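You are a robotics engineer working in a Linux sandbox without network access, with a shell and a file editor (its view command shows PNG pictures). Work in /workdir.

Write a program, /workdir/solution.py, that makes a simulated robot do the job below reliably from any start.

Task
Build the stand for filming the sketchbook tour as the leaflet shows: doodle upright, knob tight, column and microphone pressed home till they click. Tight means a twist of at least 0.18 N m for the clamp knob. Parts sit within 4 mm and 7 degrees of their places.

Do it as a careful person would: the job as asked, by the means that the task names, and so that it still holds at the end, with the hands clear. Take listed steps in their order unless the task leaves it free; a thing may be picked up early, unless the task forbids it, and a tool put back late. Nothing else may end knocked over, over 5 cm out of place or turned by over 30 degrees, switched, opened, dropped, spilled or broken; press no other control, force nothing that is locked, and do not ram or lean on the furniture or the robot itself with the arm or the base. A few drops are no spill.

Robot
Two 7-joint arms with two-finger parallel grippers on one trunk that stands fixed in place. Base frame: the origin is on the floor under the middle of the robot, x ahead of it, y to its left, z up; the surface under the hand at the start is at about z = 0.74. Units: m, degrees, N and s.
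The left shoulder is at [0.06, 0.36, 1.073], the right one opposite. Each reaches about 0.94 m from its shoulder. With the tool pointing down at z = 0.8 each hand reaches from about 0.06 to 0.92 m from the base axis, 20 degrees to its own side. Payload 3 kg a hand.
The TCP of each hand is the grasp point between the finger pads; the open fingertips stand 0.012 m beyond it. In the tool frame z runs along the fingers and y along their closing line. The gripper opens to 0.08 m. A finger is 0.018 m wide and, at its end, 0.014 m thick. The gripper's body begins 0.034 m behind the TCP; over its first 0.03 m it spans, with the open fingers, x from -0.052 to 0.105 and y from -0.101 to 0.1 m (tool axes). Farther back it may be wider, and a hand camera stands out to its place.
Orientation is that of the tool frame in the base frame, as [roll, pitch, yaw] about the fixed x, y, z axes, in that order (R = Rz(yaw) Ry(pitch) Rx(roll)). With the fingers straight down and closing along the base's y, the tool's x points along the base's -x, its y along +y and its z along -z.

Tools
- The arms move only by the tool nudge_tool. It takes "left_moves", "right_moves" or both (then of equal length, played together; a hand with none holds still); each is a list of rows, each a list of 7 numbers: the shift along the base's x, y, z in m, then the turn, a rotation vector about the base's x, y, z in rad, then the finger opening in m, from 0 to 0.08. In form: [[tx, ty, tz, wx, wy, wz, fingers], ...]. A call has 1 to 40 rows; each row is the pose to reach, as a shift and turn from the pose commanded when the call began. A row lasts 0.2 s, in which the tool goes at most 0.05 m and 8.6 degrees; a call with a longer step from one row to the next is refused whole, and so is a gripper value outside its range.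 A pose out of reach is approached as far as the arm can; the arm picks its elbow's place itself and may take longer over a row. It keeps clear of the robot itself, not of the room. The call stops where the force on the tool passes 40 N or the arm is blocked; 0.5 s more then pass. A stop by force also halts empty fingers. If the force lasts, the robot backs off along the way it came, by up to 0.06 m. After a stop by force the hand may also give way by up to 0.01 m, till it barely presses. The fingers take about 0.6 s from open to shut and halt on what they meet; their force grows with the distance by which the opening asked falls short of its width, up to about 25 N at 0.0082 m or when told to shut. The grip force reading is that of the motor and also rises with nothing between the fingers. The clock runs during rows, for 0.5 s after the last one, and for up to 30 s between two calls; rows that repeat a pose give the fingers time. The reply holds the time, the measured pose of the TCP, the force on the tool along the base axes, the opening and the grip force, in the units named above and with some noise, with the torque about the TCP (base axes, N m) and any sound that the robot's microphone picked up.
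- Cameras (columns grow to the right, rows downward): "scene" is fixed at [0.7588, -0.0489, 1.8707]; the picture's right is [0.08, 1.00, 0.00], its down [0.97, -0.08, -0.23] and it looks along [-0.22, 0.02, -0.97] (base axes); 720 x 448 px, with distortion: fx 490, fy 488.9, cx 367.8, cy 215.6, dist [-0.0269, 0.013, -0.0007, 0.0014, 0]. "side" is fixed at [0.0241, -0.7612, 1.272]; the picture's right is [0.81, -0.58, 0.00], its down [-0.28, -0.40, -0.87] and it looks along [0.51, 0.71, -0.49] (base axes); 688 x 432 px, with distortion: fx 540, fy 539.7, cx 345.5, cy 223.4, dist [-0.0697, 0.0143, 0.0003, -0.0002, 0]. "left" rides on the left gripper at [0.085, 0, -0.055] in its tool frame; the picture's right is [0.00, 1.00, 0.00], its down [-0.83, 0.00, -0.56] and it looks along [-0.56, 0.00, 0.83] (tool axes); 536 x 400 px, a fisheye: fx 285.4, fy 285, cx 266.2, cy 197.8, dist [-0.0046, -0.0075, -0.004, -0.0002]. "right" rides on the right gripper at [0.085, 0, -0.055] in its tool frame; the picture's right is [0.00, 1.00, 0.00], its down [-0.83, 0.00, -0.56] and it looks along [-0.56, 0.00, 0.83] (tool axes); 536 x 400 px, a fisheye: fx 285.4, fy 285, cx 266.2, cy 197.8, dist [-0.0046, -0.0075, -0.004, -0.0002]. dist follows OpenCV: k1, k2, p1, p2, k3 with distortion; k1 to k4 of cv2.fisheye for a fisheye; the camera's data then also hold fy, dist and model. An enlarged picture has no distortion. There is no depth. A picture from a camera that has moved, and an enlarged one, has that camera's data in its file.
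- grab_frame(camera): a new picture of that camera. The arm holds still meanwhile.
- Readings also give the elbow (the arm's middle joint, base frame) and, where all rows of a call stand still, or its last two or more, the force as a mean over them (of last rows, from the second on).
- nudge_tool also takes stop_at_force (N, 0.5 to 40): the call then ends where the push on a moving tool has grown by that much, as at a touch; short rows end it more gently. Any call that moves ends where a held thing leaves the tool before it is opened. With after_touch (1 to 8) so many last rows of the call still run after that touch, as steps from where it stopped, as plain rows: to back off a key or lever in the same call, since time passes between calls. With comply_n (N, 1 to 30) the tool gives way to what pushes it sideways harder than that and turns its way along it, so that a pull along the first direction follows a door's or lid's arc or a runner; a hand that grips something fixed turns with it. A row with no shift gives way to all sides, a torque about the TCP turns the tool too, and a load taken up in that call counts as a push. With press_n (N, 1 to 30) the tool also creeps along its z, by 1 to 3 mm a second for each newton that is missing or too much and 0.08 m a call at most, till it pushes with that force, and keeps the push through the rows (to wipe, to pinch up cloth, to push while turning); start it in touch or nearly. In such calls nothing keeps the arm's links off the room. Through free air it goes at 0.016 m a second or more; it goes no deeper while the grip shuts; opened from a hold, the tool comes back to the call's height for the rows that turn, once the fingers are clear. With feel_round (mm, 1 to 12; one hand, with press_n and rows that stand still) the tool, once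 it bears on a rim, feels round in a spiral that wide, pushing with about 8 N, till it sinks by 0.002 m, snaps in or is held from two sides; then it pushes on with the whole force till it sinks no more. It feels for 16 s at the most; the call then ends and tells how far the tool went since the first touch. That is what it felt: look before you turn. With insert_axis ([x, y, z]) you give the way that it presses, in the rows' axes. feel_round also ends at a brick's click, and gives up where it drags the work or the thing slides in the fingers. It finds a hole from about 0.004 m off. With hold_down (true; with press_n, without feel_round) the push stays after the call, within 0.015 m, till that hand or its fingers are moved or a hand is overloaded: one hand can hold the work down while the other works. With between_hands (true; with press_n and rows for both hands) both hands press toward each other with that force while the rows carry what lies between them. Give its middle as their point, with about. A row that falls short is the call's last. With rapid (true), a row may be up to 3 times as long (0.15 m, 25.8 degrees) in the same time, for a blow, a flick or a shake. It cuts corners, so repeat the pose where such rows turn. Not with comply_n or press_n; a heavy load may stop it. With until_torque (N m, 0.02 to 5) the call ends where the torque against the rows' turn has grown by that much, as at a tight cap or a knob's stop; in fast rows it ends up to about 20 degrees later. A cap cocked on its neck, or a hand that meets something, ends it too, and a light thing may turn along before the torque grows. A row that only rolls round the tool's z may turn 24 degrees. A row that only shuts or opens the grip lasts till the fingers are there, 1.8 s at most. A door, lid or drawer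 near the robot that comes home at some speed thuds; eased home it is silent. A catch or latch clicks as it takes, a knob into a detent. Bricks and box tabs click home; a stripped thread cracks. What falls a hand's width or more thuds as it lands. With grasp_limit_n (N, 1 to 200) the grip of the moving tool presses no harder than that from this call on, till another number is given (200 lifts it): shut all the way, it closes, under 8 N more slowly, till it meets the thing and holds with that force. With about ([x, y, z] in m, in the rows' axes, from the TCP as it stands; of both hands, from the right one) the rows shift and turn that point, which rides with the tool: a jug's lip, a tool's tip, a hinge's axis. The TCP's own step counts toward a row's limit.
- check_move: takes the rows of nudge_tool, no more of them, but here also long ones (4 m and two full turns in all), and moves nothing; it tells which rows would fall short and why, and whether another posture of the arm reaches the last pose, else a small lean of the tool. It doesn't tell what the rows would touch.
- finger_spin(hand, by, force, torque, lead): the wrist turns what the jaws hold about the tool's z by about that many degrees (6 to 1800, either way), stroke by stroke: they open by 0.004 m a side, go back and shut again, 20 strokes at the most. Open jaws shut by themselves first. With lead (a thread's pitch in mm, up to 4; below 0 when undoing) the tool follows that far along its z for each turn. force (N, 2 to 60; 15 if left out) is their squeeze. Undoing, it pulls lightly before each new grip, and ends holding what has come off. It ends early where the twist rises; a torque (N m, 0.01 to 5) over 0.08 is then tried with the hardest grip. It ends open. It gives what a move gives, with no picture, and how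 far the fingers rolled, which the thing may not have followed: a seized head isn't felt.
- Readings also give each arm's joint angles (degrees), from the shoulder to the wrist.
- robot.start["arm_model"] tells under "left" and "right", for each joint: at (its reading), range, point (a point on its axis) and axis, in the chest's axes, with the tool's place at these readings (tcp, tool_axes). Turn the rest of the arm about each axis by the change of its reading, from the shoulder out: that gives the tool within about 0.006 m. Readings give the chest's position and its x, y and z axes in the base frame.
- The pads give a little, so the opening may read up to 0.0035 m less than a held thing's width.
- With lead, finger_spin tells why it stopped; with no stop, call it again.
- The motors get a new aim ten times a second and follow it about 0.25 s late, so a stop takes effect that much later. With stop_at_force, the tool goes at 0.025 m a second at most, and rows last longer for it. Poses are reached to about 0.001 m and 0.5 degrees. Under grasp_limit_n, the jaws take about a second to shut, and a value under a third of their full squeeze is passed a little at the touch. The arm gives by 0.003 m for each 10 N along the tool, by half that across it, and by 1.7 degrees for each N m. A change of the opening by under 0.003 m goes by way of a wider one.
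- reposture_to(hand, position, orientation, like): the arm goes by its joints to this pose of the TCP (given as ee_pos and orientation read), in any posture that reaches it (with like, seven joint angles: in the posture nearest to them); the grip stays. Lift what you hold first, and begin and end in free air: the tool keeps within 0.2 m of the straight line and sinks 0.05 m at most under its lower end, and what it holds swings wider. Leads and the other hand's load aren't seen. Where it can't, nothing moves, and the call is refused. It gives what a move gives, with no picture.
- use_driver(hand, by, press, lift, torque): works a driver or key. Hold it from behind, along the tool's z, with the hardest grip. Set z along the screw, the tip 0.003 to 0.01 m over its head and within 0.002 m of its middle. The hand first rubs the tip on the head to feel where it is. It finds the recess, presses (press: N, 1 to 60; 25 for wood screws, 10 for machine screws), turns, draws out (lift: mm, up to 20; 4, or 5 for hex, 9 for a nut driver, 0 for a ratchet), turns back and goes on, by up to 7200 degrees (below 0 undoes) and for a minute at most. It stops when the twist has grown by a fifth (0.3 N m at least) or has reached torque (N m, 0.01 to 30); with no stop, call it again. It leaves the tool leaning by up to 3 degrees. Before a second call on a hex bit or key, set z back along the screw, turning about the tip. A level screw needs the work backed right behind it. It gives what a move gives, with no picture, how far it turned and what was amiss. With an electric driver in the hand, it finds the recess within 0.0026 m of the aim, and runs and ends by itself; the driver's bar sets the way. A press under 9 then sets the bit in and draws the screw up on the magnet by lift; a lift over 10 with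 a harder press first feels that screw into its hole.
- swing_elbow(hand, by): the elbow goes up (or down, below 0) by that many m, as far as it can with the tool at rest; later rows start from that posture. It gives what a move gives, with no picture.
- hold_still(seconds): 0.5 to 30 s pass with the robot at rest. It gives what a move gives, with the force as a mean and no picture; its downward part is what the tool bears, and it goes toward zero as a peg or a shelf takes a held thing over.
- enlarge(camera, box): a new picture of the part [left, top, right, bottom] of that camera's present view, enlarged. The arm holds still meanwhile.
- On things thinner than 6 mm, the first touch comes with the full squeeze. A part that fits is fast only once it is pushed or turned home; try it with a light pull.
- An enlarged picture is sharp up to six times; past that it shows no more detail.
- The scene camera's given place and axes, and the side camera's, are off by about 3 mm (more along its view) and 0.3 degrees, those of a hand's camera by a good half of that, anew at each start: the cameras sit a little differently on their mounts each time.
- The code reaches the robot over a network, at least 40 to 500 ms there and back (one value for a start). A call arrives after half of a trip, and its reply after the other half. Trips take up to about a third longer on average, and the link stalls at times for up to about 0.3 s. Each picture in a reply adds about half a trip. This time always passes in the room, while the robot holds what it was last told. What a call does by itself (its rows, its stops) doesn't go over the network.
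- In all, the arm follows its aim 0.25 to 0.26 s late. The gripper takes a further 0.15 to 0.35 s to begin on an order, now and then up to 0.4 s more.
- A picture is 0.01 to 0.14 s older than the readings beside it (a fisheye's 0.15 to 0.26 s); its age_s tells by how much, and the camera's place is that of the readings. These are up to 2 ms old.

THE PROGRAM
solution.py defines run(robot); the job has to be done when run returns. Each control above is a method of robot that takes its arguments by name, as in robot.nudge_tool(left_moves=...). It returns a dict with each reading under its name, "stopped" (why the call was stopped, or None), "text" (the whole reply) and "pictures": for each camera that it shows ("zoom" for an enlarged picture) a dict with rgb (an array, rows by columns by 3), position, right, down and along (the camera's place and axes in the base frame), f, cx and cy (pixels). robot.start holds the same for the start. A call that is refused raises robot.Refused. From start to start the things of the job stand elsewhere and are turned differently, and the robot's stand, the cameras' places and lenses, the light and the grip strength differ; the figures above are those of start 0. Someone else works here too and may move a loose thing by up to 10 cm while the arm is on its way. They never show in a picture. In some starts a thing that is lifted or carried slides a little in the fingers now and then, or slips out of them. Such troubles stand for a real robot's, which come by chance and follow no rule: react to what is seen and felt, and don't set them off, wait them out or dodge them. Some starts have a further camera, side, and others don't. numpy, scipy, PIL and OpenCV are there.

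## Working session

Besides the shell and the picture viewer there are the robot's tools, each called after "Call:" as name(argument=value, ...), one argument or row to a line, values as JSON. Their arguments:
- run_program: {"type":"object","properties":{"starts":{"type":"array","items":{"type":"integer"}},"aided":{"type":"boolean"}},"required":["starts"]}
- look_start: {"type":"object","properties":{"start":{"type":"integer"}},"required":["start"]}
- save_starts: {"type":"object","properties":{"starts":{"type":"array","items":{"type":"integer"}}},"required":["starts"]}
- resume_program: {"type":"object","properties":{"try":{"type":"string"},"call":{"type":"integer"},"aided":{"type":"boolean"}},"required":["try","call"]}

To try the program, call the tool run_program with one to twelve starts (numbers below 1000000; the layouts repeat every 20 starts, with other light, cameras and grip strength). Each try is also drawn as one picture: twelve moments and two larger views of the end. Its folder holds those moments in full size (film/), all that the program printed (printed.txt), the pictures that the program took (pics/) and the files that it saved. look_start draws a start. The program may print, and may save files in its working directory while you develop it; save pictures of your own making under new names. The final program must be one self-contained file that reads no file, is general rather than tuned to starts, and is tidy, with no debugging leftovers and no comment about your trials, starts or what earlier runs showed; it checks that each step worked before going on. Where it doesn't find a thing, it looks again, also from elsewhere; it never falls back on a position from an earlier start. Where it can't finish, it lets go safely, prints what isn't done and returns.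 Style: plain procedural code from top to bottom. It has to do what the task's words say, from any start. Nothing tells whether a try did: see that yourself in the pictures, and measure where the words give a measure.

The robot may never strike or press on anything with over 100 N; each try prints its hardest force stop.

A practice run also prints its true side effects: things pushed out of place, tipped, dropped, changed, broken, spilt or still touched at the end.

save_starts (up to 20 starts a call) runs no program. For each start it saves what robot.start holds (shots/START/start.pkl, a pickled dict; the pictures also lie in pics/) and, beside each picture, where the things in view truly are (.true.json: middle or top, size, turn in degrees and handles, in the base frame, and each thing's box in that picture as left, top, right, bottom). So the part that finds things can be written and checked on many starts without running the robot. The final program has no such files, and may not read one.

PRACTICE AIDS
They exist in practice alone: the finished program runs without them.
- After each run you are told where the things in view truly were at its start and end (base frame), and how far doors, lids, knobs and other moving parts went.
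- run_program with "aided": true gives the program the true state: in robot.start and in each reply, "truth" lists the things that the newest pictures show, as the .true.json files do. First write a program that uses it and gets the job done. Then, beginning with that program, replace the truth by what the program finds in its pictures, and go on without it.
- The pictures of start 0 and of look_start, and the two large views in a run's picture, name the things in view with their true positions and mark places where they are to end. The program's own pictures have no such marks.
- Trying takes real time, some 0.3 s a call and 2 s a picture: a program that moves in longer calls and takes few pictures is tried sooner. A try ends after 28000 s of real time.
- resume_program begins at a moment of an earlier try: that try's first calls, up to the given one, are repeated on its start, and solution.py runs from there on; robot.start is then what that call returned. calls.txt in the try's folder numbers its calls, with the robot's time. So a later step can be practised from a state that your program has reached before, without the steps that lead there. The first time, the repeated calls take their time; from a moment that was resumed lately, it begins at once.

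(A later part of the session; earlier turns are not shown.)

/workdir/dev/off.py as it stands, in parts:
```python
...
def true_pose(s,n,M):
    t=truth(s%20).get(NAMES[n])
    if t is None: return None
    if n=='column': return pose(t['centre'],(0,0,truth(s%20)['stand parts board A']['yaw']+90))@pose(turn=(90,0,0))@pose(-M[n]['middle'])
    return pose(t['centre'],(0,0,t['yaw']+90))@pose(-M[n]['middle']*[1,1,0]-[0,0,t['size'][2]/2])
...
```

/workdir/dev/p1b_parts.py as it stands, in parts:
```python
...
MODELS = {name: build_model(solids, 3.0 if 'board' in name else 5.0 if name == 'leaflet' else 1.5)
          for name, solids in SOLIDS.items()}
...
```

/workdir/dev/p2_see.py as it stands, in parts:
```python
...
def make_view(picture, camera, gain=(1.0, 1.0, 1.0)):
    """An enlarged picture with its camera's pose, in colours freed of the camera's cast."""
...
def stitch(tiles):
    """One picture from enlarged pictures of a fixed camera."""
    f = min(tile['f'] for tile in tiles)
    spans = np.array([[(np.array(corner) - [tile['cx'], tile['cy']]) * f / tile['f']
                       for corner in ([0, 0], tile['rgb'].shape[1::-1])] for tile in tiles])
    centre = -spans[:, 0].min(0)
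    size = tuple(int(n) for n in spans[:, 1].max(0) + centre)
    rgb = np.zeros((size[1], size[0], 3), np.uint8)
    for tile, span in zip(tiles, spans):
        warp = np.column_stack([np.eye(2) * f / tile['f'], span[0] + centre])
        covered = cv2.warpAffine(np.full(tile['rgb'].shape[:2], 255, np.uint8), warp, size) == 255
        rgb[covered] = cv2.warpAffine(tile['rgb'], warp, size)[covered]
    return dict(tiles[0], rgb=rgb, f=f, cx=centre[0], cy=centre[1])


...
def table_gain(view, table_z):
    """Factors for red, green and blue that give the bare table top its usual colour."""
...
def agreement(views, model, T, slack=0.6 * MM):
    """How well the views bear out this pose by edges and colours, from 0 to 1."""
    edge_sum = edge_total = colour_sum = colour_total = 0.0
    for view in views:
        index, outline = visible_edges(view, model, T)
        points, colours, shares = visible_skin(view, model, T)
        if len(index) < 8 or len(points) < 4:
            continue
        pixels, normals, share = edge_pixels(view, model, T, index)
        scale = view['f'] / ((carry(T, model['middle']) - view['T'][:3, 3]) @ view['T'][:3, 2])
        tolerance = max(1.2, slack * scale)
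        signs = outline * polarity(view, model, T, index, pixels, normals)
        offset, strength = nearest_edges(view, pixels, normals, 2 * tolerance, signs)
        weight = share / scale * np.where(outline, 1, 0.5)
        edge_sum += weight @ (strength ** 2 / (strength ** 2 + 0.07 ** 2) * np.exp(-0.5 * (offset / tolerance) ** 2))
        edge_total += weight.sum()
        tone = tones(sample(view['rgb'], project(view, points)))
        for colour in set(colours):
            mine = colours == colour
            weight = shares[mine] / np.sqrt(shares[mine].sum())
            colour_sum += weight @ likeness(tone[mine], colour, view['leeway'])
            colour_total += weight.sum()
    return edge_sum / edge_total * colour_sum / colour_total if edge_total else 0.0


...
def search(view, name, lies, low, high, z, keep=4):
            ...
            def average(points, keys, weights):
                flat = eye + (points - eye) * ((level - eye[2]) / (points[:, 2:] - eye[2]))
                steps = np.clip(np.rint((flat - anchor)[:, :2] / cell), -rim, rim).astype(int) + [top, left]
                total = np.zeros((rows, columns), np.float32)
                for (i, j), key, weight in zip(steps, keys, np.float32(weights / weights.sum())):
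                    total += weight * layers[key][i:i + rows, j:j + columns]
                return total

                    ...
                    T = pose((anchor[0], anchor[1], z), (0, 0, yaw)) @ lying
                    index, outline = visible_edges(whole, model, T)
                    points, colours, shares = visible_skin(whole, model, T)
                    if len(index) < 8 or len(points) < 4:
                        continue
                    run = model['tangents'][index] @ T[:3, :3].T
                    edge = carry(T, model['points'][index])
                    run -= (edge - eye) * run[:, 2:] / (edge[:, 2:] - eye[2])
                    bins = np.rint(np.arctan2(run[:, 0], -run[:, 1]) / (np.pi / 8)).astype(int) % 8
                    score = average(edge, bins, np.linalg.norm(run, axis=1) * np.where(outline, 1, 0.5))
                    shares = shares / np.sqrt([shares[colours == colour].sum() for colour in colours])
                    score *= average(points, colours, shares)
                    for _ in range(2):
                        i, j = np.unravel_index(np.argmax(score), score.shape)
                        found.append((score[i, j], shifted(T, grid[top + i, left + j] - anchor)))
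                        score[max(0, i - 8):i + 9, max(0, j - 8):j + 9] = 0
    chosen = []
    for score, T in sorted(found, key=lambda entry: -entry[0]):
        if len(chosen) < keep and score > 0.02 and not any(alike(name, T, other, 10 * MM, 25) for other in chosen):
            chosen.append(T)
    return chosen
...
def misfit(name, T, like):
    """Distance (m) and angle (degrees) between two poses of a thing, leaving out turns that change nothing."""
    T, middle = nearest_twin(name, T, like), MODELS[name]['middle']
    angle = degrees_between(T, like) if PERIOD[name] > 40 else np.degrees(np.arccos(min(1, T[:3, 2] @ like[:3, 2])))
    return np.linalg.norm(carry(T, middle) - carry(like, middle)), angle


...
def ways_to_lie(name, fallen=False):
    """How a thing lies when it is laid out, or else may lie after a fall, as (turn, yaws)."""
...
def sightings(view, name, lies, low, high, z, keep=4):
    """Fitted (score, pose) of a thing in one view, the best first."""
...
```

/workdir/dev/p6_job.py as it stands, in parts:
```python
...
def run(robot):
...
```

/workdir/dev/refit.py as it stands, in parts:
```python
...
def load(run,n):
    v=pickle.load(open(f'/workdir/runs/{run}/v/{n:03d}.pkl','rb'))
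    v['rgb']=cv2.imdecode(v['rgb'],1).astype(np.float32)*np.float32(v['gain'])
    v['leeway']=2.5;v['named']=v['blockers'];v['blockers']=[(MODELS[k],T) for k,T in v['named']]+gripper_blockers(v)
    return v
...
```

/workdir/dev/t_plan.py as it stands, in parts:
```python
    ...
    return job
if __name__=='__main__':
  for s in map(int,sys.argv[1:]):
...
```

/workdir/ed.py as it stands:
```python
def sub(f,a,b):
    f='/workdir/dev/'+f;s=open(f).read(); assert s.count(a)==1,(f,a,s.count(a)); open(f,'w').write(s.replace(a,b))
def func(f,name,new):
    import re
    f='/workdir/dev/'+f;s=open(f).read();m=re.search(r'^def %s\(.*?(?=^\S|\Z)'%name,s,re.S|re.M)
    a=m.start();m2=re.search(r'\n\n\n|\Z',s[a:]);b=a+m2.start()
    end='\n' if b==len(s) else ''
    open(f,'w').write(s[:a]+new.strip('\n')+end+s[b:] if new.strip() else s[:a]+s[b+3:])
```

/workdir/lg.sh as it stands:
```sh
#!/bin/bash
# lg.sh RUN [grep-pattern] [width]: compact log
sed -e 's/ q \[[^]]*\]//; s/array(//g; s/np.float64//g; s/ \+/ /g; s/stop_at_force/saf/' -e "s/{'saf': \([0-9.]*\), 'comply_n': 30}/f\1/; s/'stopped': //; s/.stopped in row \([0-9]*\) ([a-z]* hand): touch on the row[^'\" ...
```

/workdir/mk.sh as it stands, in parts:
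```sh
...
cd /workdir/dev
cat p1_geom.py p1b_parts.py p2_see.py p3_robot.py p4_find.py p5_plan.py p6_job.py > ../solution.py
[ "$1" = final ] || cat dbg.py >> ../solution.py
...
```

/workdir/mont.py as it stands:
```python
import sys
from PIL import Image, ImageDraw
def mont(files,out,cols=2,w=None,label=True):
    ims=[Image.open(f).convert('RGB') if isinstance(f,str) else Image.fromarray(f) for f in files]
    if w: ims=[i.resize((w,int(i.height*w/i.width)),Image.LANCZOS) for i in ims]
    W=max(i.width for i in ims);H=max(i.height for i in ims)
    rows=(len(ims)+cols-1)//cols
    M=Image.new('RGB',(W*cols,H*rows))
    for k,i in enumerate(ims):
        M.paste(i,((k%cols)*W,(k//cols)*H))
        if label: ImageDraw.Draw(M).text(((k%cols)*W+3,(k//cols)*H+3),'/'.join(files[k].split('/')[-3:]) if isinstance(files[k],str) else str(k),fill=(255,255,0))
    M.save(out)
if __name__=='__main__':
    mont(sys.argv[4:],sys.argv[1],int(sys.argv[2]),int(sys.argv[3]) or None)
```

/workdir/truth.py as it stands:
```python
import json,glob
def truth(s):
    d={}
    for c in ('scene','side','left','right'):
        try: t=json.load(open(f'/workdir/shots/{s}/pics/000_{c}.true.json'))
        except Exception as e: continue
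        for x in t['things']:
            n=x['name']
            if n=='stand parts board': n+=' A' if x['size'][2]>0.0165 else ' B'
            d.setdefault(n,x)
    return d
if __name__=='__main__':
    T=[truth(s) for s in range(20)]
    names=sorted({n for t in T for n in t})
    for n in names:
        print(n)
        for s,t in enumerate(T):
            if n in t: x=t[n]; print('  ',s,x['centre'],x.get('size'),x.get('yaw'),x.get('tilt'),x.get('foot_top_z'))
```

```bash
cd /workdir; cp -r dev /tmp/dev_bak_1; python3 - <<'E'
from ed import *
sub('p2_see.py','''        edge_sum += weight @ (strength ** 2 / (strength ** 2 + 0.07 ** 2) * np.exp(-0.5 * (offset / tolerance) ** 2))
''','''        support = strength ** 2 / (strength ** 2 + 0.07 ** 2) * np.exp(-0.5 * (offset / tolerance) ** 2)
        found, wanted = (np.linalg.det((normals.T * w) @ normals) for w in (weight * support, weight))
        edge_sum += weight.sum() * np.sqrt(max(found, 0) / (wanted + 1e-3 * weight.sum() ** 2))
''')
sub('p2_see.py','''    """How well the views bear out this pose by edges and colours, from 0 to 1."""''','''    """How well the views bear out this pose, from 0 to 1: by its colours, and by its edges in all directions."""''')
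sub('p2_see.py','''                    bins = np.rint(np.arctan2(run[:, 0], -run[:, 1]) / (np.pi / 8)).astype(int) % 8
                    score = average(edge, bins, np.linalg.norm(run, axis=1) * np.where(outline, 1, 0.5))
                    shares = shares / np.sqrt([shares[colours == colour].sum() for colour in colours])
                    score *= average(points, colours, shares)
''','''                    angles = np.arctan2(run[:, 0], -run[:, 1])
                    bins = np.rint(angles / (np.pi / 8)).astype(int) % 8
                    lengths = np.linalg.norm(run, axis=1) * np.where(outline, 1, 0.5)
                    lengthwise = np.cos(2 * angles - np.angle(lengths @ np.exp(2j * angles))) > 0
                    shares = shares / np.sqrt([shares[colours == colour].sum() for colour in colours])
                    score = average(points, colours, shares)
                    for some in (lengthwise, ~lengthwise):
                        score *= np.sqrt(average(edge[some], bins[some], lengths[some]))
''')
sub('p2_see.py','''        rgb[covered] = cv2.warpAffine(tile['rgb'], warp, size)[covered]
''','''        rgb[covered] = cv2.warpAffine(tile['rgb'], warp, size)[covered]
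''')
E
cat > dev/t_search.py <<'E'
import os
exec(open(os.environ.get('D','/workdir/dev')+'/off.py').read().replace('/workdir/dev',os.environ.get('D','/workdir/dev')))
cv2.setNumThreads(1)
def scene(a):
    if a.isdigit():
        V=pickle.load(open(f'/workdir/runs/005_start{a}/views.pkl','rb'));p=stitch([v[3] for v in V[:9]])
        return int(a),make_view(p,'scene',table_gain(make_view(p,'scene'),0.74))
    f=sorted(glob.glob(f'/workdir/runs/{a}/v/*_scene.pkl'))[0];v=pickle.load(open(f,'rb'));v['rgb']=cv2.imread(f[:-3]+'jpg')[...,::-1].astype(np.float32);v['slopes']={}
    return int(a.split('start')[1]),v
if __name__=='__main__':
  for a in sys.argv[2:]:
    s,v=scene(a);o=[];t0=time.time()
    for n in sys.argv[1].split(','):
        t=time.time()
        F=sightings(v,n,ways_to_lie(n),(0.24,-0.72),(0.98,0.56),0.742+{'book':.011,'column':.007}.get(n,0),7)
        tp=true_pose(s,n,MODELS)
        e=[misfit(n,T,tp) for _,T in F]
        wrong=[f[0] for f,x in zip(F,e) if x[0]>0.03];right=[f[0] for f,x in zip(F,e) if x[0]<0.02 and x[1]<25]
        o.append('%s %.2f/%.2f'%(n[:5],max(right+[0]),max(wrong+[0])))
    print(s,'%.0fs'%(time.time()-t0),' | '.join(o),flush=True)
E
export OMP_NUM_THREADS=1; L="1 2 5 8 9 12 16 18 014_start21 014_start22 014_start24"; N="column,long spacer,rest,arm,ring light,microphone"
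(D=/tmp/dev_bak_1 python3 dev/t_search.py "$N" $L > /tmp/old.txt 2>&1 &) ; python3 dev/t_search.py "$N" $L > /tmp/new.txt 2>&1; sleep 5; cat /tmp/old.txt; echo; cat /tmp/new.txt
```

```text
1 28s colum 0.69/0.40 | long  0.67/0.41 | rest 0.57/0.19 | arm 0.65/0.26 | ring  0.76/0.39 | micro 0.79/0.32
2 31s colum 0.67/0.47 | long  0.69/0.41 | rest 0.73/0.15 | arm 0.64/0.22 | ring  0.68/0.38 | micro 0.82/0.32
5 29s colum 0.45/0.68 | long  0.63/0.40 | rest 0.63/0.23 | arm 0.61/0.17 | ring  0.82/0.45 | micro 0.66/0.27
8 22s colum 0.75/0.70 | long  0.54/0.39 | rest 0.64/0.21 | arm 0.61/0.23 | ring  0.85/0.46 | micro 0.64/0.28
9 31s colum 0.68/0.51 | long  0.49/0.52 | rest 0.66/0.23 | arm 0.65/0.23 | ring  0.68/0.34 | micro 0.75/0.28
12 31s colum 0.65/0.47 | long  0.59/0.66 | rest 0.60/0.13 | arm 0.66/0.27 | ring  0.69/0.47 | micro 0.77/0.33
16 34s colum 0.65/0.32 | long  0.54/0.41 | rest 0.67/0.17 | arm 0.65/0.21 | ring  0.64/0.34 | micro 0.72/0.31
18 37s colum 0.72/0.52 | long  0.72/0.45 | rest 0.62/0.00 | arm 0.60/0.19 | ring  0.76/0.50 | micro 0.72/0.30
21 37s colum 0.66/0.68 | long  0.57/0.64 | rest 0.56/0.21 | arm 0.65/0.25 | ring  0.74/0.38 | micro 0.64/0.32
22 39s colum 0.58/0.46 | long  0.57/0.50 | rest 0.55/0.12 | arm 0.63/0.18 | ring  0.72/0.37 | micro 0.62/0.27
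24 39s colum 0.60/0.38 | long  0.49/0.42 | rest 0.59/0.22 | arm 0.58/0.19 | ring  0.67/0.27 | micro 0.56/0.24

1 28s colum 0.68/0.35 | long  0.68/0.41 | rest 0.58/0.00 | arm 0.63/0.26 | ring  0.76/0.40 | micro 0.78/0.32
2 32s colum 0.66/0.44 | long  0.70/0.41 | rest 0.73/0.00 | arm 0.64/0.22 | ring  0.68/0.40 | micro 0.82/0.31
5 29s colum 0.50/0.38 | long  0.63/0.39 | rest 0.64/0.21 | arm 0.59/0.18 | ring  0.82/0.45 | micro 0.66/0.26
8 22s colum 0.64/0.35 | long  0.54/0.35 | rest 0.65/0.18 | arm 0.60/0.23 | ring  0.85/0.47 | micro 0.64/0.27
9 32s colum 0.65/0.42 | long  0.49/0.52 | rest 0.65/0.28 | arm 0.64/0.23 | ring  0.68/0.34 | micro 0.75/0.29
12 34s colum 0.62/0.39 | long  0.48/0.66 | rest 0.62/0.00 | arm 0.65/0.27 | ring  0.69/0.47 | micro 0.77/0.30
16 39s colum 0.64/0.29 | long  0.54/0.41 | rest 0.67/0.14 | arm 0.64/0.21 | ring  0.64/0.34 | micro 0.72/0.30
18 35s colum 0.69/0.39 | long  0.72/0.41 | rest 0.60/0.00 | arm 0.58/0.19 | ring  0.76/0.51 | micro 0.71/0.30
21 36s colum 0.63/0.33 | long  0.57/0.63 | rest 0.56/0.15 | arm 0.64/0.25 | ring  0.73/0.39 | micro 0.64/0.32
22 46s colum 0.60/0.43 | long  0.56/0.50 | rest 0.53/0.00 | arm 0.63/0.18 | ring  0.72/0.37 | micro 0.62/0.26
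24 38s colum 0.61/0.34 | long  0.50/0.42 | rest 0.58/0.19 | arm 0.56/0.19 | ring  0.67/0.27 | micro 0.56/0.23
```

```bash
cd /workdir; ./lg.sh 014_start22 . 170 | awk '/===== book/,/===== column/' | grep -v '^sight\|refresh' | sed -n '14,42p'; ./lg.sh 014_start22 'long spacer|SETB' 170 | head -16
```

```text
 #103 t220.4 r 3 [510.7 -296.3 764.7 89.8 -0.3 -0.3] F [-0.3, 0.7, 0.5] o 0.048 
 #104 t223.8 r 13 f12 [510.3 -296.3 810.1 89.8 -0.2 -0.3] F [0.7, 0.7, 0.3] o 0.048 
 #106 t228.3 r 17 [631.1 51.7 799.4 89.7 -0.1 0.2] F [0.6, -0.1, 0.2] o 0.048 
fit check_grip book v [107] x1 score 0.67 moved [-0.32 -0.22 -0.22] [0.07 -0.04 -0.06] err [0.3 -1. 0.1]
fit check_grip book v [107] x3 score 0.70 moved [-1.03 -0.2 -0.75] [0.15 -2.26 -0.21] err [0.3 -0.3 0.6]
fit refit_parent rest v [108] x1 score 0.60 moved [-0.06 0.12 0.04] [-0. -0. 0.] err [0.2 0.2 -1.7]
fit refit_parent rest v [108] x1 score 0.60 moved [-0.14 0.14 0.03] [-0. -0. 0.09] err [0.1 0.2 -1.7]
 #109 t231.2 r 4 f6 [629.6 50.1 788.9 89.7 -0.1 0.2] F [-0.6, 0.3, -0.1] o 0.048 
 #110 t232.4 r 2 f6 [630.2 50.9 788. 90.2 -0.1 0.2] F [0.1, 0.9, 0.2] o 0.048 
 over [0.2 0. 7.] [-0.1 0.1 0.4]
 #111 t234.1 r 6 f7 [630.5 50.7 785.2 90.3 -0.1 0.2] F [0.7, 0.0, 0.5] o 0.048 {T5, 'stopped in row 5 (right hand)': "touch on the row's line, as far along as the tool go
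 over [0.5 -0.2 4.2] [-0.1 0.1 0.5]
 #112 t235.5 r 5 f7 [630.6 50.6 785.1 90.3 -0.1 0.2] F [-0.6, -1.2, 0.7] o 0.048 {T4, 'stopped in row 4 (right hand)': "touch on the row's line, as far along as the tool 
 over [0.6 -0.3 4.1] [-0.1 0.1 0.5]
 #113 t253.3 r 10 {'press_n': 10, , 'feel_round': 3} [628.4 45.1 782.5 89.9 0. 0.2] F [5.6, 6.6, 5.2] o 0.048 {'the right tool went since the first touch': [-0.0021, -0.0
 over [-1.6 -5.7 1.5] [0. 0.1 0.1]
 #114 t255.5 r 3 [628.5 45.2 782.6 89.9 0. 0.2] F [0.6, 0.2, -0.6] o 0.0561 
 #115 t258.4 r 11 f6 [628.6 45.1 822.1 89.1 -0.3 0.4] F [0.1, -0.6, 0.1] o 0.0561 
fit sits_well book v [116] x1 score 0.43 moved [-0.96 0.98 -1.7] [-3.89 0.27 0.49] err [0.2 6.1 -3.]
 #118 t261.5 r 8 [623. 43.4 859. 49.9 0. 0.] F [0.1, -0.6, -0.9] o 0.0799 
 #121 t266.3 r 17 [622.9 58.3 858.9 -49.9 -0. -0.3] F [-0.5, -0.8, -0.3] o 0.0799 
fit sits_well book v [116, 119, 122] x3 score 0.79 moved [-1.31 -5.16 1.14] [-0.02 -0.12 0.1] err [-0.1 -0. -0.2]
SETBACK the book does not sit in its place
 #123 t271.4 r 16 f8 [622.1 58.6 918.9 -49.8 -0.1 -0.3] F [0.5, -0.9, -0.7] o 0.0799 
 #125 t276.8 r 22 [269.8 -621.4 1096.4 -30.1 0. 0.4] F [-0.8, -0.4, 0.3] o 0.0799 
fit take_stock book v [None] x1 score 0.74 moved [0.29 -0.02 0.38] [-0.04 -0.74 0.01] err [0.2 -0. 0.2]
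fit take_stock column v [None] x1 score 0.51 moved [0.04 -0. -0.02] [0.33 1.21 0.04] err [0.9 1.3 -1.7]
fit take_stock long spacer v [None] x1 score 0.52 moved [-0.35 -0.63 -0.02] [2.07 -0.34 0.29] err [228.6 62.4 1.4]
fit take_stock ring light v [None] x1 score 0.72 moved [0.09 -0.13 0.42] [-0.03 -0.07 0.01] err [0.2 1.8 -2.]
sight long spacer scene [('0.59', [0.734, 0.053, 0.771], 1.0), ('0.57', [0.505, -0.01, 0.772], 1.0)]
SETBACK the book does not sit in its place
fit take_stock long spacer v [None] x1 score 0.52 moved [-0.35 -0.63 -0.02] [2.07 -0.34 0.29] err [228.6 62.4 1.4]
fit refresh_neighbours long spacer v [143] x1 score 0.26 moved [0.93 1.25 0.37] [0.77 1. -0.] err [229.9 64.2 1.8]
plan long spacer ('right', 'ASIDE', 'cost 2.4', 'tcp', [0., 0., 59.]), 'pick', [90., -1., -1.]), 'place', [45., 0., -0.]), 'fall', (0.0))
fit recognise long spacer v [169] x4 score 0.43 moved [-4.62 -5.79 -4.85] [1.15 0.5 0.41] err [224.3 57.2 -3.4]
fit recognise long spacer v [169] x8 score 0.34 moved [-3.24 -10.22 -1.45] [1.11 -27.99 -2.6] err [225.6 52.8 6.]
plan long spacer ('right', 'ASIDE', 'cost 3.1', 'tcp', [0., 0., 63.]), 'pick', [91., 1., -0.]), 'place', [45., 0., -0.]), 'fall', (0.0))
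fit recognise long spacer v [169, 172] x4 score 0.32 moved [-5.57 -3.11 7.02] [1.46 4.61 1.] err [218.7 54.1 3.6]
fit recognise long spacer v [169, 172] x8 score 0.27 moved [2.87 -0.17 -1.26] [4.4 -28.22 -6.56] err [227.2 57. 1.3]
SETBACK the long spacer is not where it was
fit take_stock long spacer v [None] x1 score 0.21 moved [0.18 0.27 0.07] [-0.1 0.44 0.3] err [224.5 57.5 -3.3]
sight long spacer scene [('0.59', [0.505, -0.01, 0.772], 1.0), ('0.55', [0.734, 0.052, 0.772], 1.0)]
fit recognise long spacer v [187, 190] x4 score 0.85 moved [-0.01 -0.13 -1.64] [-0.16 0.05 0.29] err [0.2 -0.5 0.1]
===== long spacer at call 222 cpu 178
plan long spacer ('left', 'stand', 'cost 8.0', 'tcp', [-5.7, -0. , 60.7]), 'pick', [-155., 19., -41.]), 'place', [-180., 0., -45.]), 'fall', (0.0))
```

```bash
cd /workdir; ./lg.sh 014_start22 '^fit (recog|pick_up|check_grip|refit_p|sits)|over|TRUE' 140 | sed 's/^fit //; s/score //' | awk '!/over/ || 1' | head -130 | cut -c1-125
```

```text
recognise battery v [46] x4 0.71 moved [-1.59 2.21 1.71] [1.36 -4.18 2.16] err [-0.8 2.8 4.]
recognise battery v [46, 49] x4 0.81 moved [0.93 -1.79 -3.1] [-2.26 5.02 -2.29] err [0.1 1. 0.9]
pick_up battery v [55] x1 0.83 moved [-0.09 0.68 -0.41] [-0.45 0.25 0.22] err [0. 1.7 0.5]
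check_grip battery v [60] x1 0.80 moved [0.38 0.03 0.58] [0.01 0.55 -0.] err [-0.9 0.1 0.6]
check_grip battery v [60] x3 0.83 moved [-0.19 0.08 1.42] [0.02 -0.36 -0.04] err [-0.4 0.2 -0.2]
refit_parent base v [61] x1 0.56 moved [-0.2 0.63 -0.01] [0. 0. 0.] err [0.1 0.5 -0.4]
refit_parent base v [61] x1 0.53 moved [-2.08 0.85 0.02] [0. -0. -0.2] err [-1.7 0.8 -0.4]
 over [-0.2 0.3 9.9] [0.4 0. 0.3]
 over [-0.4 0.1 0.9] [0.3 -0.1 0.3]
sits_well battery v [66] x1 0.91 moved [0.96 0.03 0.] [-0.03 2.67 0.48] err [1.1 0.3 0.1]
TRUE base [0.66, 0.05, 0.762] -90.0 batt [-0.2 0.1 -0.5] 90.0
recognise rest v [71] x4 0.59 moved [2.46 2.52 4.93] [-0.53 0.87 0.06] err [1.6 0.2 -0.7]
recognise rest v [71] x8 0.59 moved [2.53 2.49 -1.02] [-13.67 -4.03 -0.] err [1.6 0.1 -0.6]
recognise rest v [71, 74] x4 0.62 moved [-0.55 -0.95 1.22] [-0.41 0.22 0.09] err [1.1 -0.8 0.6]
recognise rest v [71, 74] x8 0.40 moved [-0.05 -0.99 -3.02] [-10.15 -9.71 -1.92] err [1.6 -0.8 2.3]
recognise rest v [71, 74, 77] x4 0.62 moved [-0.16 0.25 -0.45] [0.22 -0.18 -0.03] err [0.9 -0.6 0.1]
recognise rest v [71, 74, 77] x8 0.37 moved [-0.76 0.45 -1.62] [-6.65 -1.4 0.6] err [0.3 -0.3 5.]
pick_up rest v [81] x1 0.67 moved [-0.52 0.88 -0.47] [0.47 0.02 -0.08] err [0.4 0.3 -0.3]
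check_grip rest v [86] x1 0.57 moved [-0.17 -0.3 0.13] [0.07 0.09 -0.08] err [0.1 -1.5 0.5]
check_grip rest v [86] x12 0.68 moved [-1.62 -0.55 1.07] [0.09 -0.41 -0.11] err [0.4 0. -0.3]
refit_parent base v [87] x1 0.54 moved [0.11 0.42 0.1] [-0. 0. -0.] err [0.2 1. -0.3]
refit_parent base v [87] x1 0.55 moved [0.4 0.38 0.19] [-0. 0. -0.1] err [0.5 0.9 -0.2]
 over [-0.5 0.1 12.2] [0. -0. -0.]
 over [0.4 0.2 1.5] [0.1 0.2 -0.]
sits_well rest v [92] x1 0.76 moved [-0.05 -0.06 1.14] [0.07 0.08 0.02] err [0.2 -0. -0.6]
TRUE base [0.66, 0.05, 0.762] -90.0 rest [0. 1. 1.4] 90.0
recognise book v [95] x4 0.53 moved [0.55 2.52 -0.31] [-2.39 3.1 1.32] err [-1. -0.5 -2.8]
recognise book v [95] x8 0.54 moved [0.39 2.81 -6.68] [-16.14 3.44 1.78] err [-1.2 -0.2 -3.2]
recognise book v [95, 98] x4 0.73 moved [1.72 -0.84 3.76] [1.4 -3.45 -1.21] err [0.5 -1.1 0.6]
pick_up book v [102] x1 0.67 moved [0. 0.57 -0.47] [-0.01 -0.24 -0.18] err [0.5 -0.5 0.1]
check_grip book v [107] x1 0.67 moved [-0.32 -0.22 -0.22] [0.07 -0.04 -0.06] err [0.3 -1. 0.1]
check_grip book v [107] x3 0.70 moved [-1.03 -0.2 -0.75] [0.15 -2.26 -0.21] err [0.3 -0.3 0.6]
refit_parent rest v [108] x1 0.60 moved [-0.06 0.12 0.04] [-0. -0. 0.] err [0.2 0.2 -1.7]
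refit_parent rest v [108] x1 0.60 moved [-0.14 0.14 0.03] [-0. -0. 0.09] err [0.1 0.2 -1.7]
 over [0.2 0. 7.] [-0.1 0.1 0.4]
 over [0.5 -0.2 4.2] [-0.1 0.1 0.5]
 over [0.6 -0.3 4.1] [-0.1 0.1 0.5]
 over [-1.6 -5.7 1.5] [0. 0.1 0.1]
sits_well book v [116] x1 0.43 moved [-0.96 0.98 -1.7] [-3.89 0.27 0.49] err [0.2 6.1 -3.]
sits_well book v [116, 119, 122] x3 0.79 moved [-1.31 -5.16 1.14] [-0.02 -0.12 0.1] err [-0.1 -0. -0.2]
recognise book v [137, 140] x4 0.79 moved [-1.02 -0.05 -0.01] [-0.18 -0.87 0.] err [-1.1 -0.1 -0.2]
recognise book v [143] x4 0.65 moved [0.78 0.13 -0.03] [-0.29 -0.87 -0.05] err [-0.4 0.1 -0.2]
recognise book v [143] x8 0.63 moved [0.73 0.33 -5.71] [-14.38 -0.67 -0.33] err [-0.5 0.3 0.1]
recognise book v [143, 146] x4 0.70 moved [-0.52 0.7 1.01] [0.56 1.18 0.28] err [-0.9 0.8 0.8]
pick_up book v [152] x1 0.62 moved [-0.11 -0.33 0.14] [-0.2 0.15 -0.04] err [-1. 0.5 0.9]
check_grip book v [157] x1 0.49 moved [-0.02 -0.16 -0.2] [0.14 0.15 -0.11] err [0.2 1.3 1.1]
check_grip book v [157] x12 0.60 moved [-0.89 -0.58 0.59] [0.26 -0.57 -0.12] err [-0.2 0.4 0.4]
refit_parent rest v [158] x1 0.20 moved [-0.88 0.17 -0.02] [-0. 0. 0.] err [0. 0.5 -0.6]
refit_parent rest v [158] x1 0.35 moved [-1.99 -0.64 0.02] [0. -0. -0.31] err [-1.1 -0.3 -0.6]
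 over [0.2 -0.5 7.7] [-0.2 0.3 -0.1]
 over [0.6 -0.4 1.4] [-0.6 -0. -0.1]
sits_well book v [164] x1 0.72 moved [0.92 -0.08 0.99] [0.07 -0.08 -0.28] err [-0.2 0.6 0.8]
TRUE base [0.659, 0.048, 0.762] -90.0 book [0. -2. 1.1] -90.0
recognise long spacer v [169] x4 0.43 moved [-4.62 -5.79 -4.85] [1.15 0.5 0.41] err [224.3 57.2 -3.4]
recognise long spacer v [169] x8 0.34 moved [-3.24 -10.22 -1.45] [1.11 -27.99 -2.6] err [225.6 52.8 6.]
recognise long spacer v [169, 172] x4 0.32 moved [-5.57 -3.11 7.02] [1.46 4.61 1.] err [218.7 54.1 3.6]
recognise long spacer v [169, 172] x8 0.27 moved [2.87 -0.17 -1.26] [4.4 -28.22 -6.56] err [227.2 57. 1.3]
recognise long spacer v [187, 190] x4 0.85 moved [-0.01 -0.13 -1.64] [-0.16 0.05 0.29] err [0.2 -0.5 0.1]
recognise column v [201] x4 0.71 moved [0.85 1.07 -3.92] [2.01 -8.5 0.48] err [1.7 2.4 -5.6]
recognise column v [201, 204] x4 0.67 moved [-2.52 -1.88 6.52] [-2.42 2.97 -1.05] err [-0.8 0.5 0.9]
pick_up column v [208] x1 0.76 moved [-0.33 0.52 0.03] [0.05 0.02 -0.21] err [-1.2 1. 0.9]
check_grip column v [213] x1 0.61 moved [-0.06 -0.09 0.] [0.07 -0.2 -0.18] err [0.1 0.8 0.1]
check_grip column v [213] x12 0.67 moved [-2.51 -0.47 4.07] [-0.03 -1.25 -0.15] err [-0.3 -3.9 0.2]
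refit_parent base v [214] x1 0.53 moved [-0.34 -0.31 0.13] [-0. 0. 0.] err [-0.8 -1.1 0.7]
refit_parent base v [214] x1 0.57 moved [-0.17 -0.47 -0.01] [-0. 0. 1.51] err [-0.6 -1.2 0.5]
 over [-0.4 -0.6 30.1] [-0.4 0.1 0.]
 over [-0.7 -0.7 25.7] [-0.4 0.1 0.]
 over [-0.6 -0.6 25.7] [-0.4 0.1 0.]
 over [-0.1 -5.1 -0.3] [-1.6 0.1 0.1]
sits_well column v [222] x1 0.78 moved [-0.23 0.06 -0.94] [-1.23 -0.47 0.39] err [-0.3 -1.7 -0.]
TRUE base [0.659, 0.048, 0.762] -89.0 colu [-0.7 -0.2 -0.2] -90.0
recognise long spacer v [227] x4 0.74 moved [-0.38 0.36 -0.39] [-0.18 -0.15 0.08] err [-0.2 -0.1 -0.3]
recognise long spacer v [227, 230] x4 0.69 moved [-0.31 -0.55 0.68] [-0.28 0.4 -0.04] err [-0.5 -0.7 0.4]
pick_up long spacer v [234] x1 0.82 moved [-0.28 0.09 0.03] [0.05 0.27 -0.18] err [-0.8 -0.6 0.4]
check_grip long spacer v [239] x1 0.75 moved [-0.24 0.08 -0.31] [0.06 -0.09 0.07] err [-0.9 -0.1 0.4]
check_grip long spacer v [239] x3 0.77 moved [0.3 0.14 -0.92] [0.09 -0.1 0.1] err [-1. -0.2 1.2]
refit_parent column v [240] x1 0.61 moved [0.12 -0.09 0.] [-0. -0. -0.] err [-1. 0.2 0.9]
refit_parent column v [240] x1 0.61 moved [0.17 -0.15 0.] [-0. -0. -0.27] err [-0.9 0.1 0.9]
 over [0.4 -0.2 153.] [-0. -0.1 -0.2]
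 over [0.4 0.1 -0.2] [-0.1 -0.1 -0.2]
sits_well long spacer v [245] x1 0.90 moved [0.39 -0.2 -0.05] [0.1 0.2 -0.37] err [-0.6 -1. 0.4]
TRUE base [0.66, 0.047, 0.762] -90.0 colu [-0.7 0. -0.2] -90.0; long [-0.7 1. 0.2] 90.0
recognise ring light v [248] x4 0.58 moved [1.58 0. 1.04] [-0.51 -0.72 -0.22] err [0.3 1.1 1.]
recognise ring light v [248] x8 0.58 moved [1.47 0.05 -4.95] [-14.63 -1.37 -0.16] err [0.3 1.1 1.]
recognise ring light v [248, 251] x4 0.62 moved [-0.34 -0.22 -0.01] [0.33 0.23 0.16] err [-0.1 0.9 1.]
recognise ring light v [248, 251] x8 0.62 moved [-0.31 -0.25 -5.96] [-13.56 -0.41 0.2] err [-0. 0.9 1.]
pick_up ring light v [255] x1 0.52 moved [-0.08 0.49 0.25] [-0.26 -0.05 0.17] err [-0.1 1.4 1.3]
check_grip ring light v [260] x1 0.56 moved [0.51 0.06 0.4] [-0.13 0.04 0.02] err [0.1 0.9 1.3]
check_grip ring light v [260] x12 0.58 moved [0.74 0.12 0.36] [-0.13 -0.02 0.14] err [0.3 1. 1.3]
refit_parent column v [261] x1 0.28 moved [0.24 0.33 -0.01] [0. 0. -0.] err [-0.7 0.5 0.9]
refit_parent column v [261] x1 0.29 moved [0.49 0.56 -0.] [-0. -0. -0.04] err [-0.5 0.8 0.9]
 over [-0.1 0.1 92.7] [-0.1 0.2 -0.1]
 over [0.5 0.3 0.2] [0. -0.2 -0.1]
sits_well ring light v [266] x4 0.46 moved [0.58 1.07 -1.6] [-0.13 -2.42 -0.41] err [0.4 1.3 0.9]
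sits_well ring light v [266, 269, 272] x6 0.51 moved [-0.53 -0.01 -2.46] [-0.09 -2.24 -0.53] err [-0.7 0.2 0.]
TRUE base [0.66, 0.047, 0.762] -90.0 colu [-0.7 0. -0.2] -90.0; ring [-1.2 0. -1.8] -90.0
recognise short spacer v [277] x4 0.89 moved [-0.11 1.22 -2.46] [-0.24 0.59 -0.21] err [0.9 -0.1 -1.1]
recognise short spacer v [277, 280] x4 0.91 moved [-0.49 -0.4 0.92] [0.21 -0.1 0.01] err [0.4 -0.5 -0.1]
pick_up short spacer v [284] x1 0.91 moved [-0.15 0.11 0.25] [-0.01 -0.16 0.12] err [0.3 -0.4 0.1]
check_grip short spacer v [289] x1 0.82 moved [0.29 -0.19 0.41] [-0.04 -0.1 -0.04] err [0.2 0.1 -0.3]
check_grip short spacer v [289] x3 0.93 moved [0.96 -0.45 0.1] [-0.08 0.29 -0.1] err [0.4 -0.5 -0.]
refit_parent column v [290] x1 0.41 moved [0.23 0.04 0.] [-0. 0. 0.] err [-0.5 0.6 0.9]
refit_parent column v [290] x1 0.51 moved [0.98 0.19 0.] [-0. -0. 0.4] err [0.2 0.7 0.9]
 over [-0.5 -0.3 71.1] [-0.2 0.3 0.1]
 over [0.3 -1. 5.9] [-0.3 0.3 0.]
sits_well short spacer v [295] x1 0.93 moved [-0.29 -1.05 0.62] [-0.25 -0.89 -0.67] err [-0.1 -0.3 0.6]
TRUE base [0.66, 0.047, 0.762] -90.0 colu [-0.7 0. -0.2] -90.0; shor [-0.7 0. 0.7] 180.0
recognise arm v [298] x4 0.56 moved [-0.02 1.36 0.95] [1.61 -0.02 0.09] err [0.1 -0.7 0.1]
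recognise arm v [298] x8 0.56 moved [-0.42 1.51 -4.31] [15.31 4.77 -0.35] err [-0.2 -0.4 0.9]
recognise arm v [298, 301] x4 0.54 moved [-0.03 0.13 0.45] [-0.54 -0.14 -0.13] err [0.1 -0.5 0.6]
recognise arm v [298, 301] x8 0.54 moved [-0.08 0.21 -5.55] [12.68 4.2 -0.17] err [0.1 -0.5 0.6]
pick_up arm v [307] x1 0.62 moved [0.32 0.2 0.04] [-0.08 -0.48 0.07] err [0.4 -0.3 0.6]
check_grip arm v [312] x1 0.49 moved [0.63 0.08 0.61] [-0.04 0.2 0.12] err [0.2 0.4 1.5]
check_grip arm v [312] x12 0.63 moved [1.03 0.15 1.19] [-0.03 -0.39 0.15] err [0.6 0.4 0.9]
refit_parent column v [313] x1 0.33 moved [0.62 0. -0.01] [0. -0. 0.] err [0.9 0.7 0.9]
refit_parent column v [313] x1 0.40 moved [1.18 -0.15 -0.] [0. 0. -0.23] err [1.4 0.6 0.9]
 over [0.1 0.5 36.3] [-0.1 0.2 -0.1]
 over [0.5 -0.2 0.8] [-0.1 -0.3 -0.3]
sits_well arm v [320] x4 0.59 moved [-0.13 0.67 -3.22] [-0.06 -4.34 -0.92] err [0.6 -0.2 0.2]
TRUE base [0.66, 0.047, 0.762] -90.0 colu [-0.7 0. -0.2] -90.0; arm [-0.5 1. -2.8] -90.0
recognise knob v [323] x4 0.55 moved [-0.01 -1.25 -1.55] [0.37 0.58 -4.85] err [0.1 -0.3 0.2]
recognise knob v [323] x8 0.54 moved [-0.27 -1.25 -7.13] [-13.16 -5.26 -4.94] err [-0.2 -0.3 0.7]
recognise knob v [323, 326] x4 0.63 moved [-0.07 -0. 0.19] [-0.95 0.43 0.38] err [0. -0.3 0.4]
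recognise knob v [323, 326] x8 0.62 moved [-0.12 -0. -5.78] [-14.25 -5.19 0.63] err [0. -0.4 0.5]
pick_up knob v [330] x1 0.64 moved [0.66 0.31 0.21] [-0. 0.01 0.15] err [0.7 -0. 0.6]
check_grip knob v [335] x1 0.58 moved [0.07 -0.11 0.2] [-0.02 -0.06 -0.02] err [-0.4 -0.6 0.6]
check_grip knob v [335] x12 0.63 moved [-0.65 -0.27 0.76] [-0.03 -0.46 -0.04] err [0.1 -0. 0.]
refit_parent column v [336] x1 0.24 moved [-0.12 -0. -0.01] [0. -0. 0.] err [0.7 0.7 0.9]
refit_parent column v [336] x1 0.57 moved [-1.09 -1.29 -0.] [0. -0. -0.] err [-0.2 -0.6 0.9]
 over [0.3 0.1 13.9] [0.3 0.1 0.1]
```

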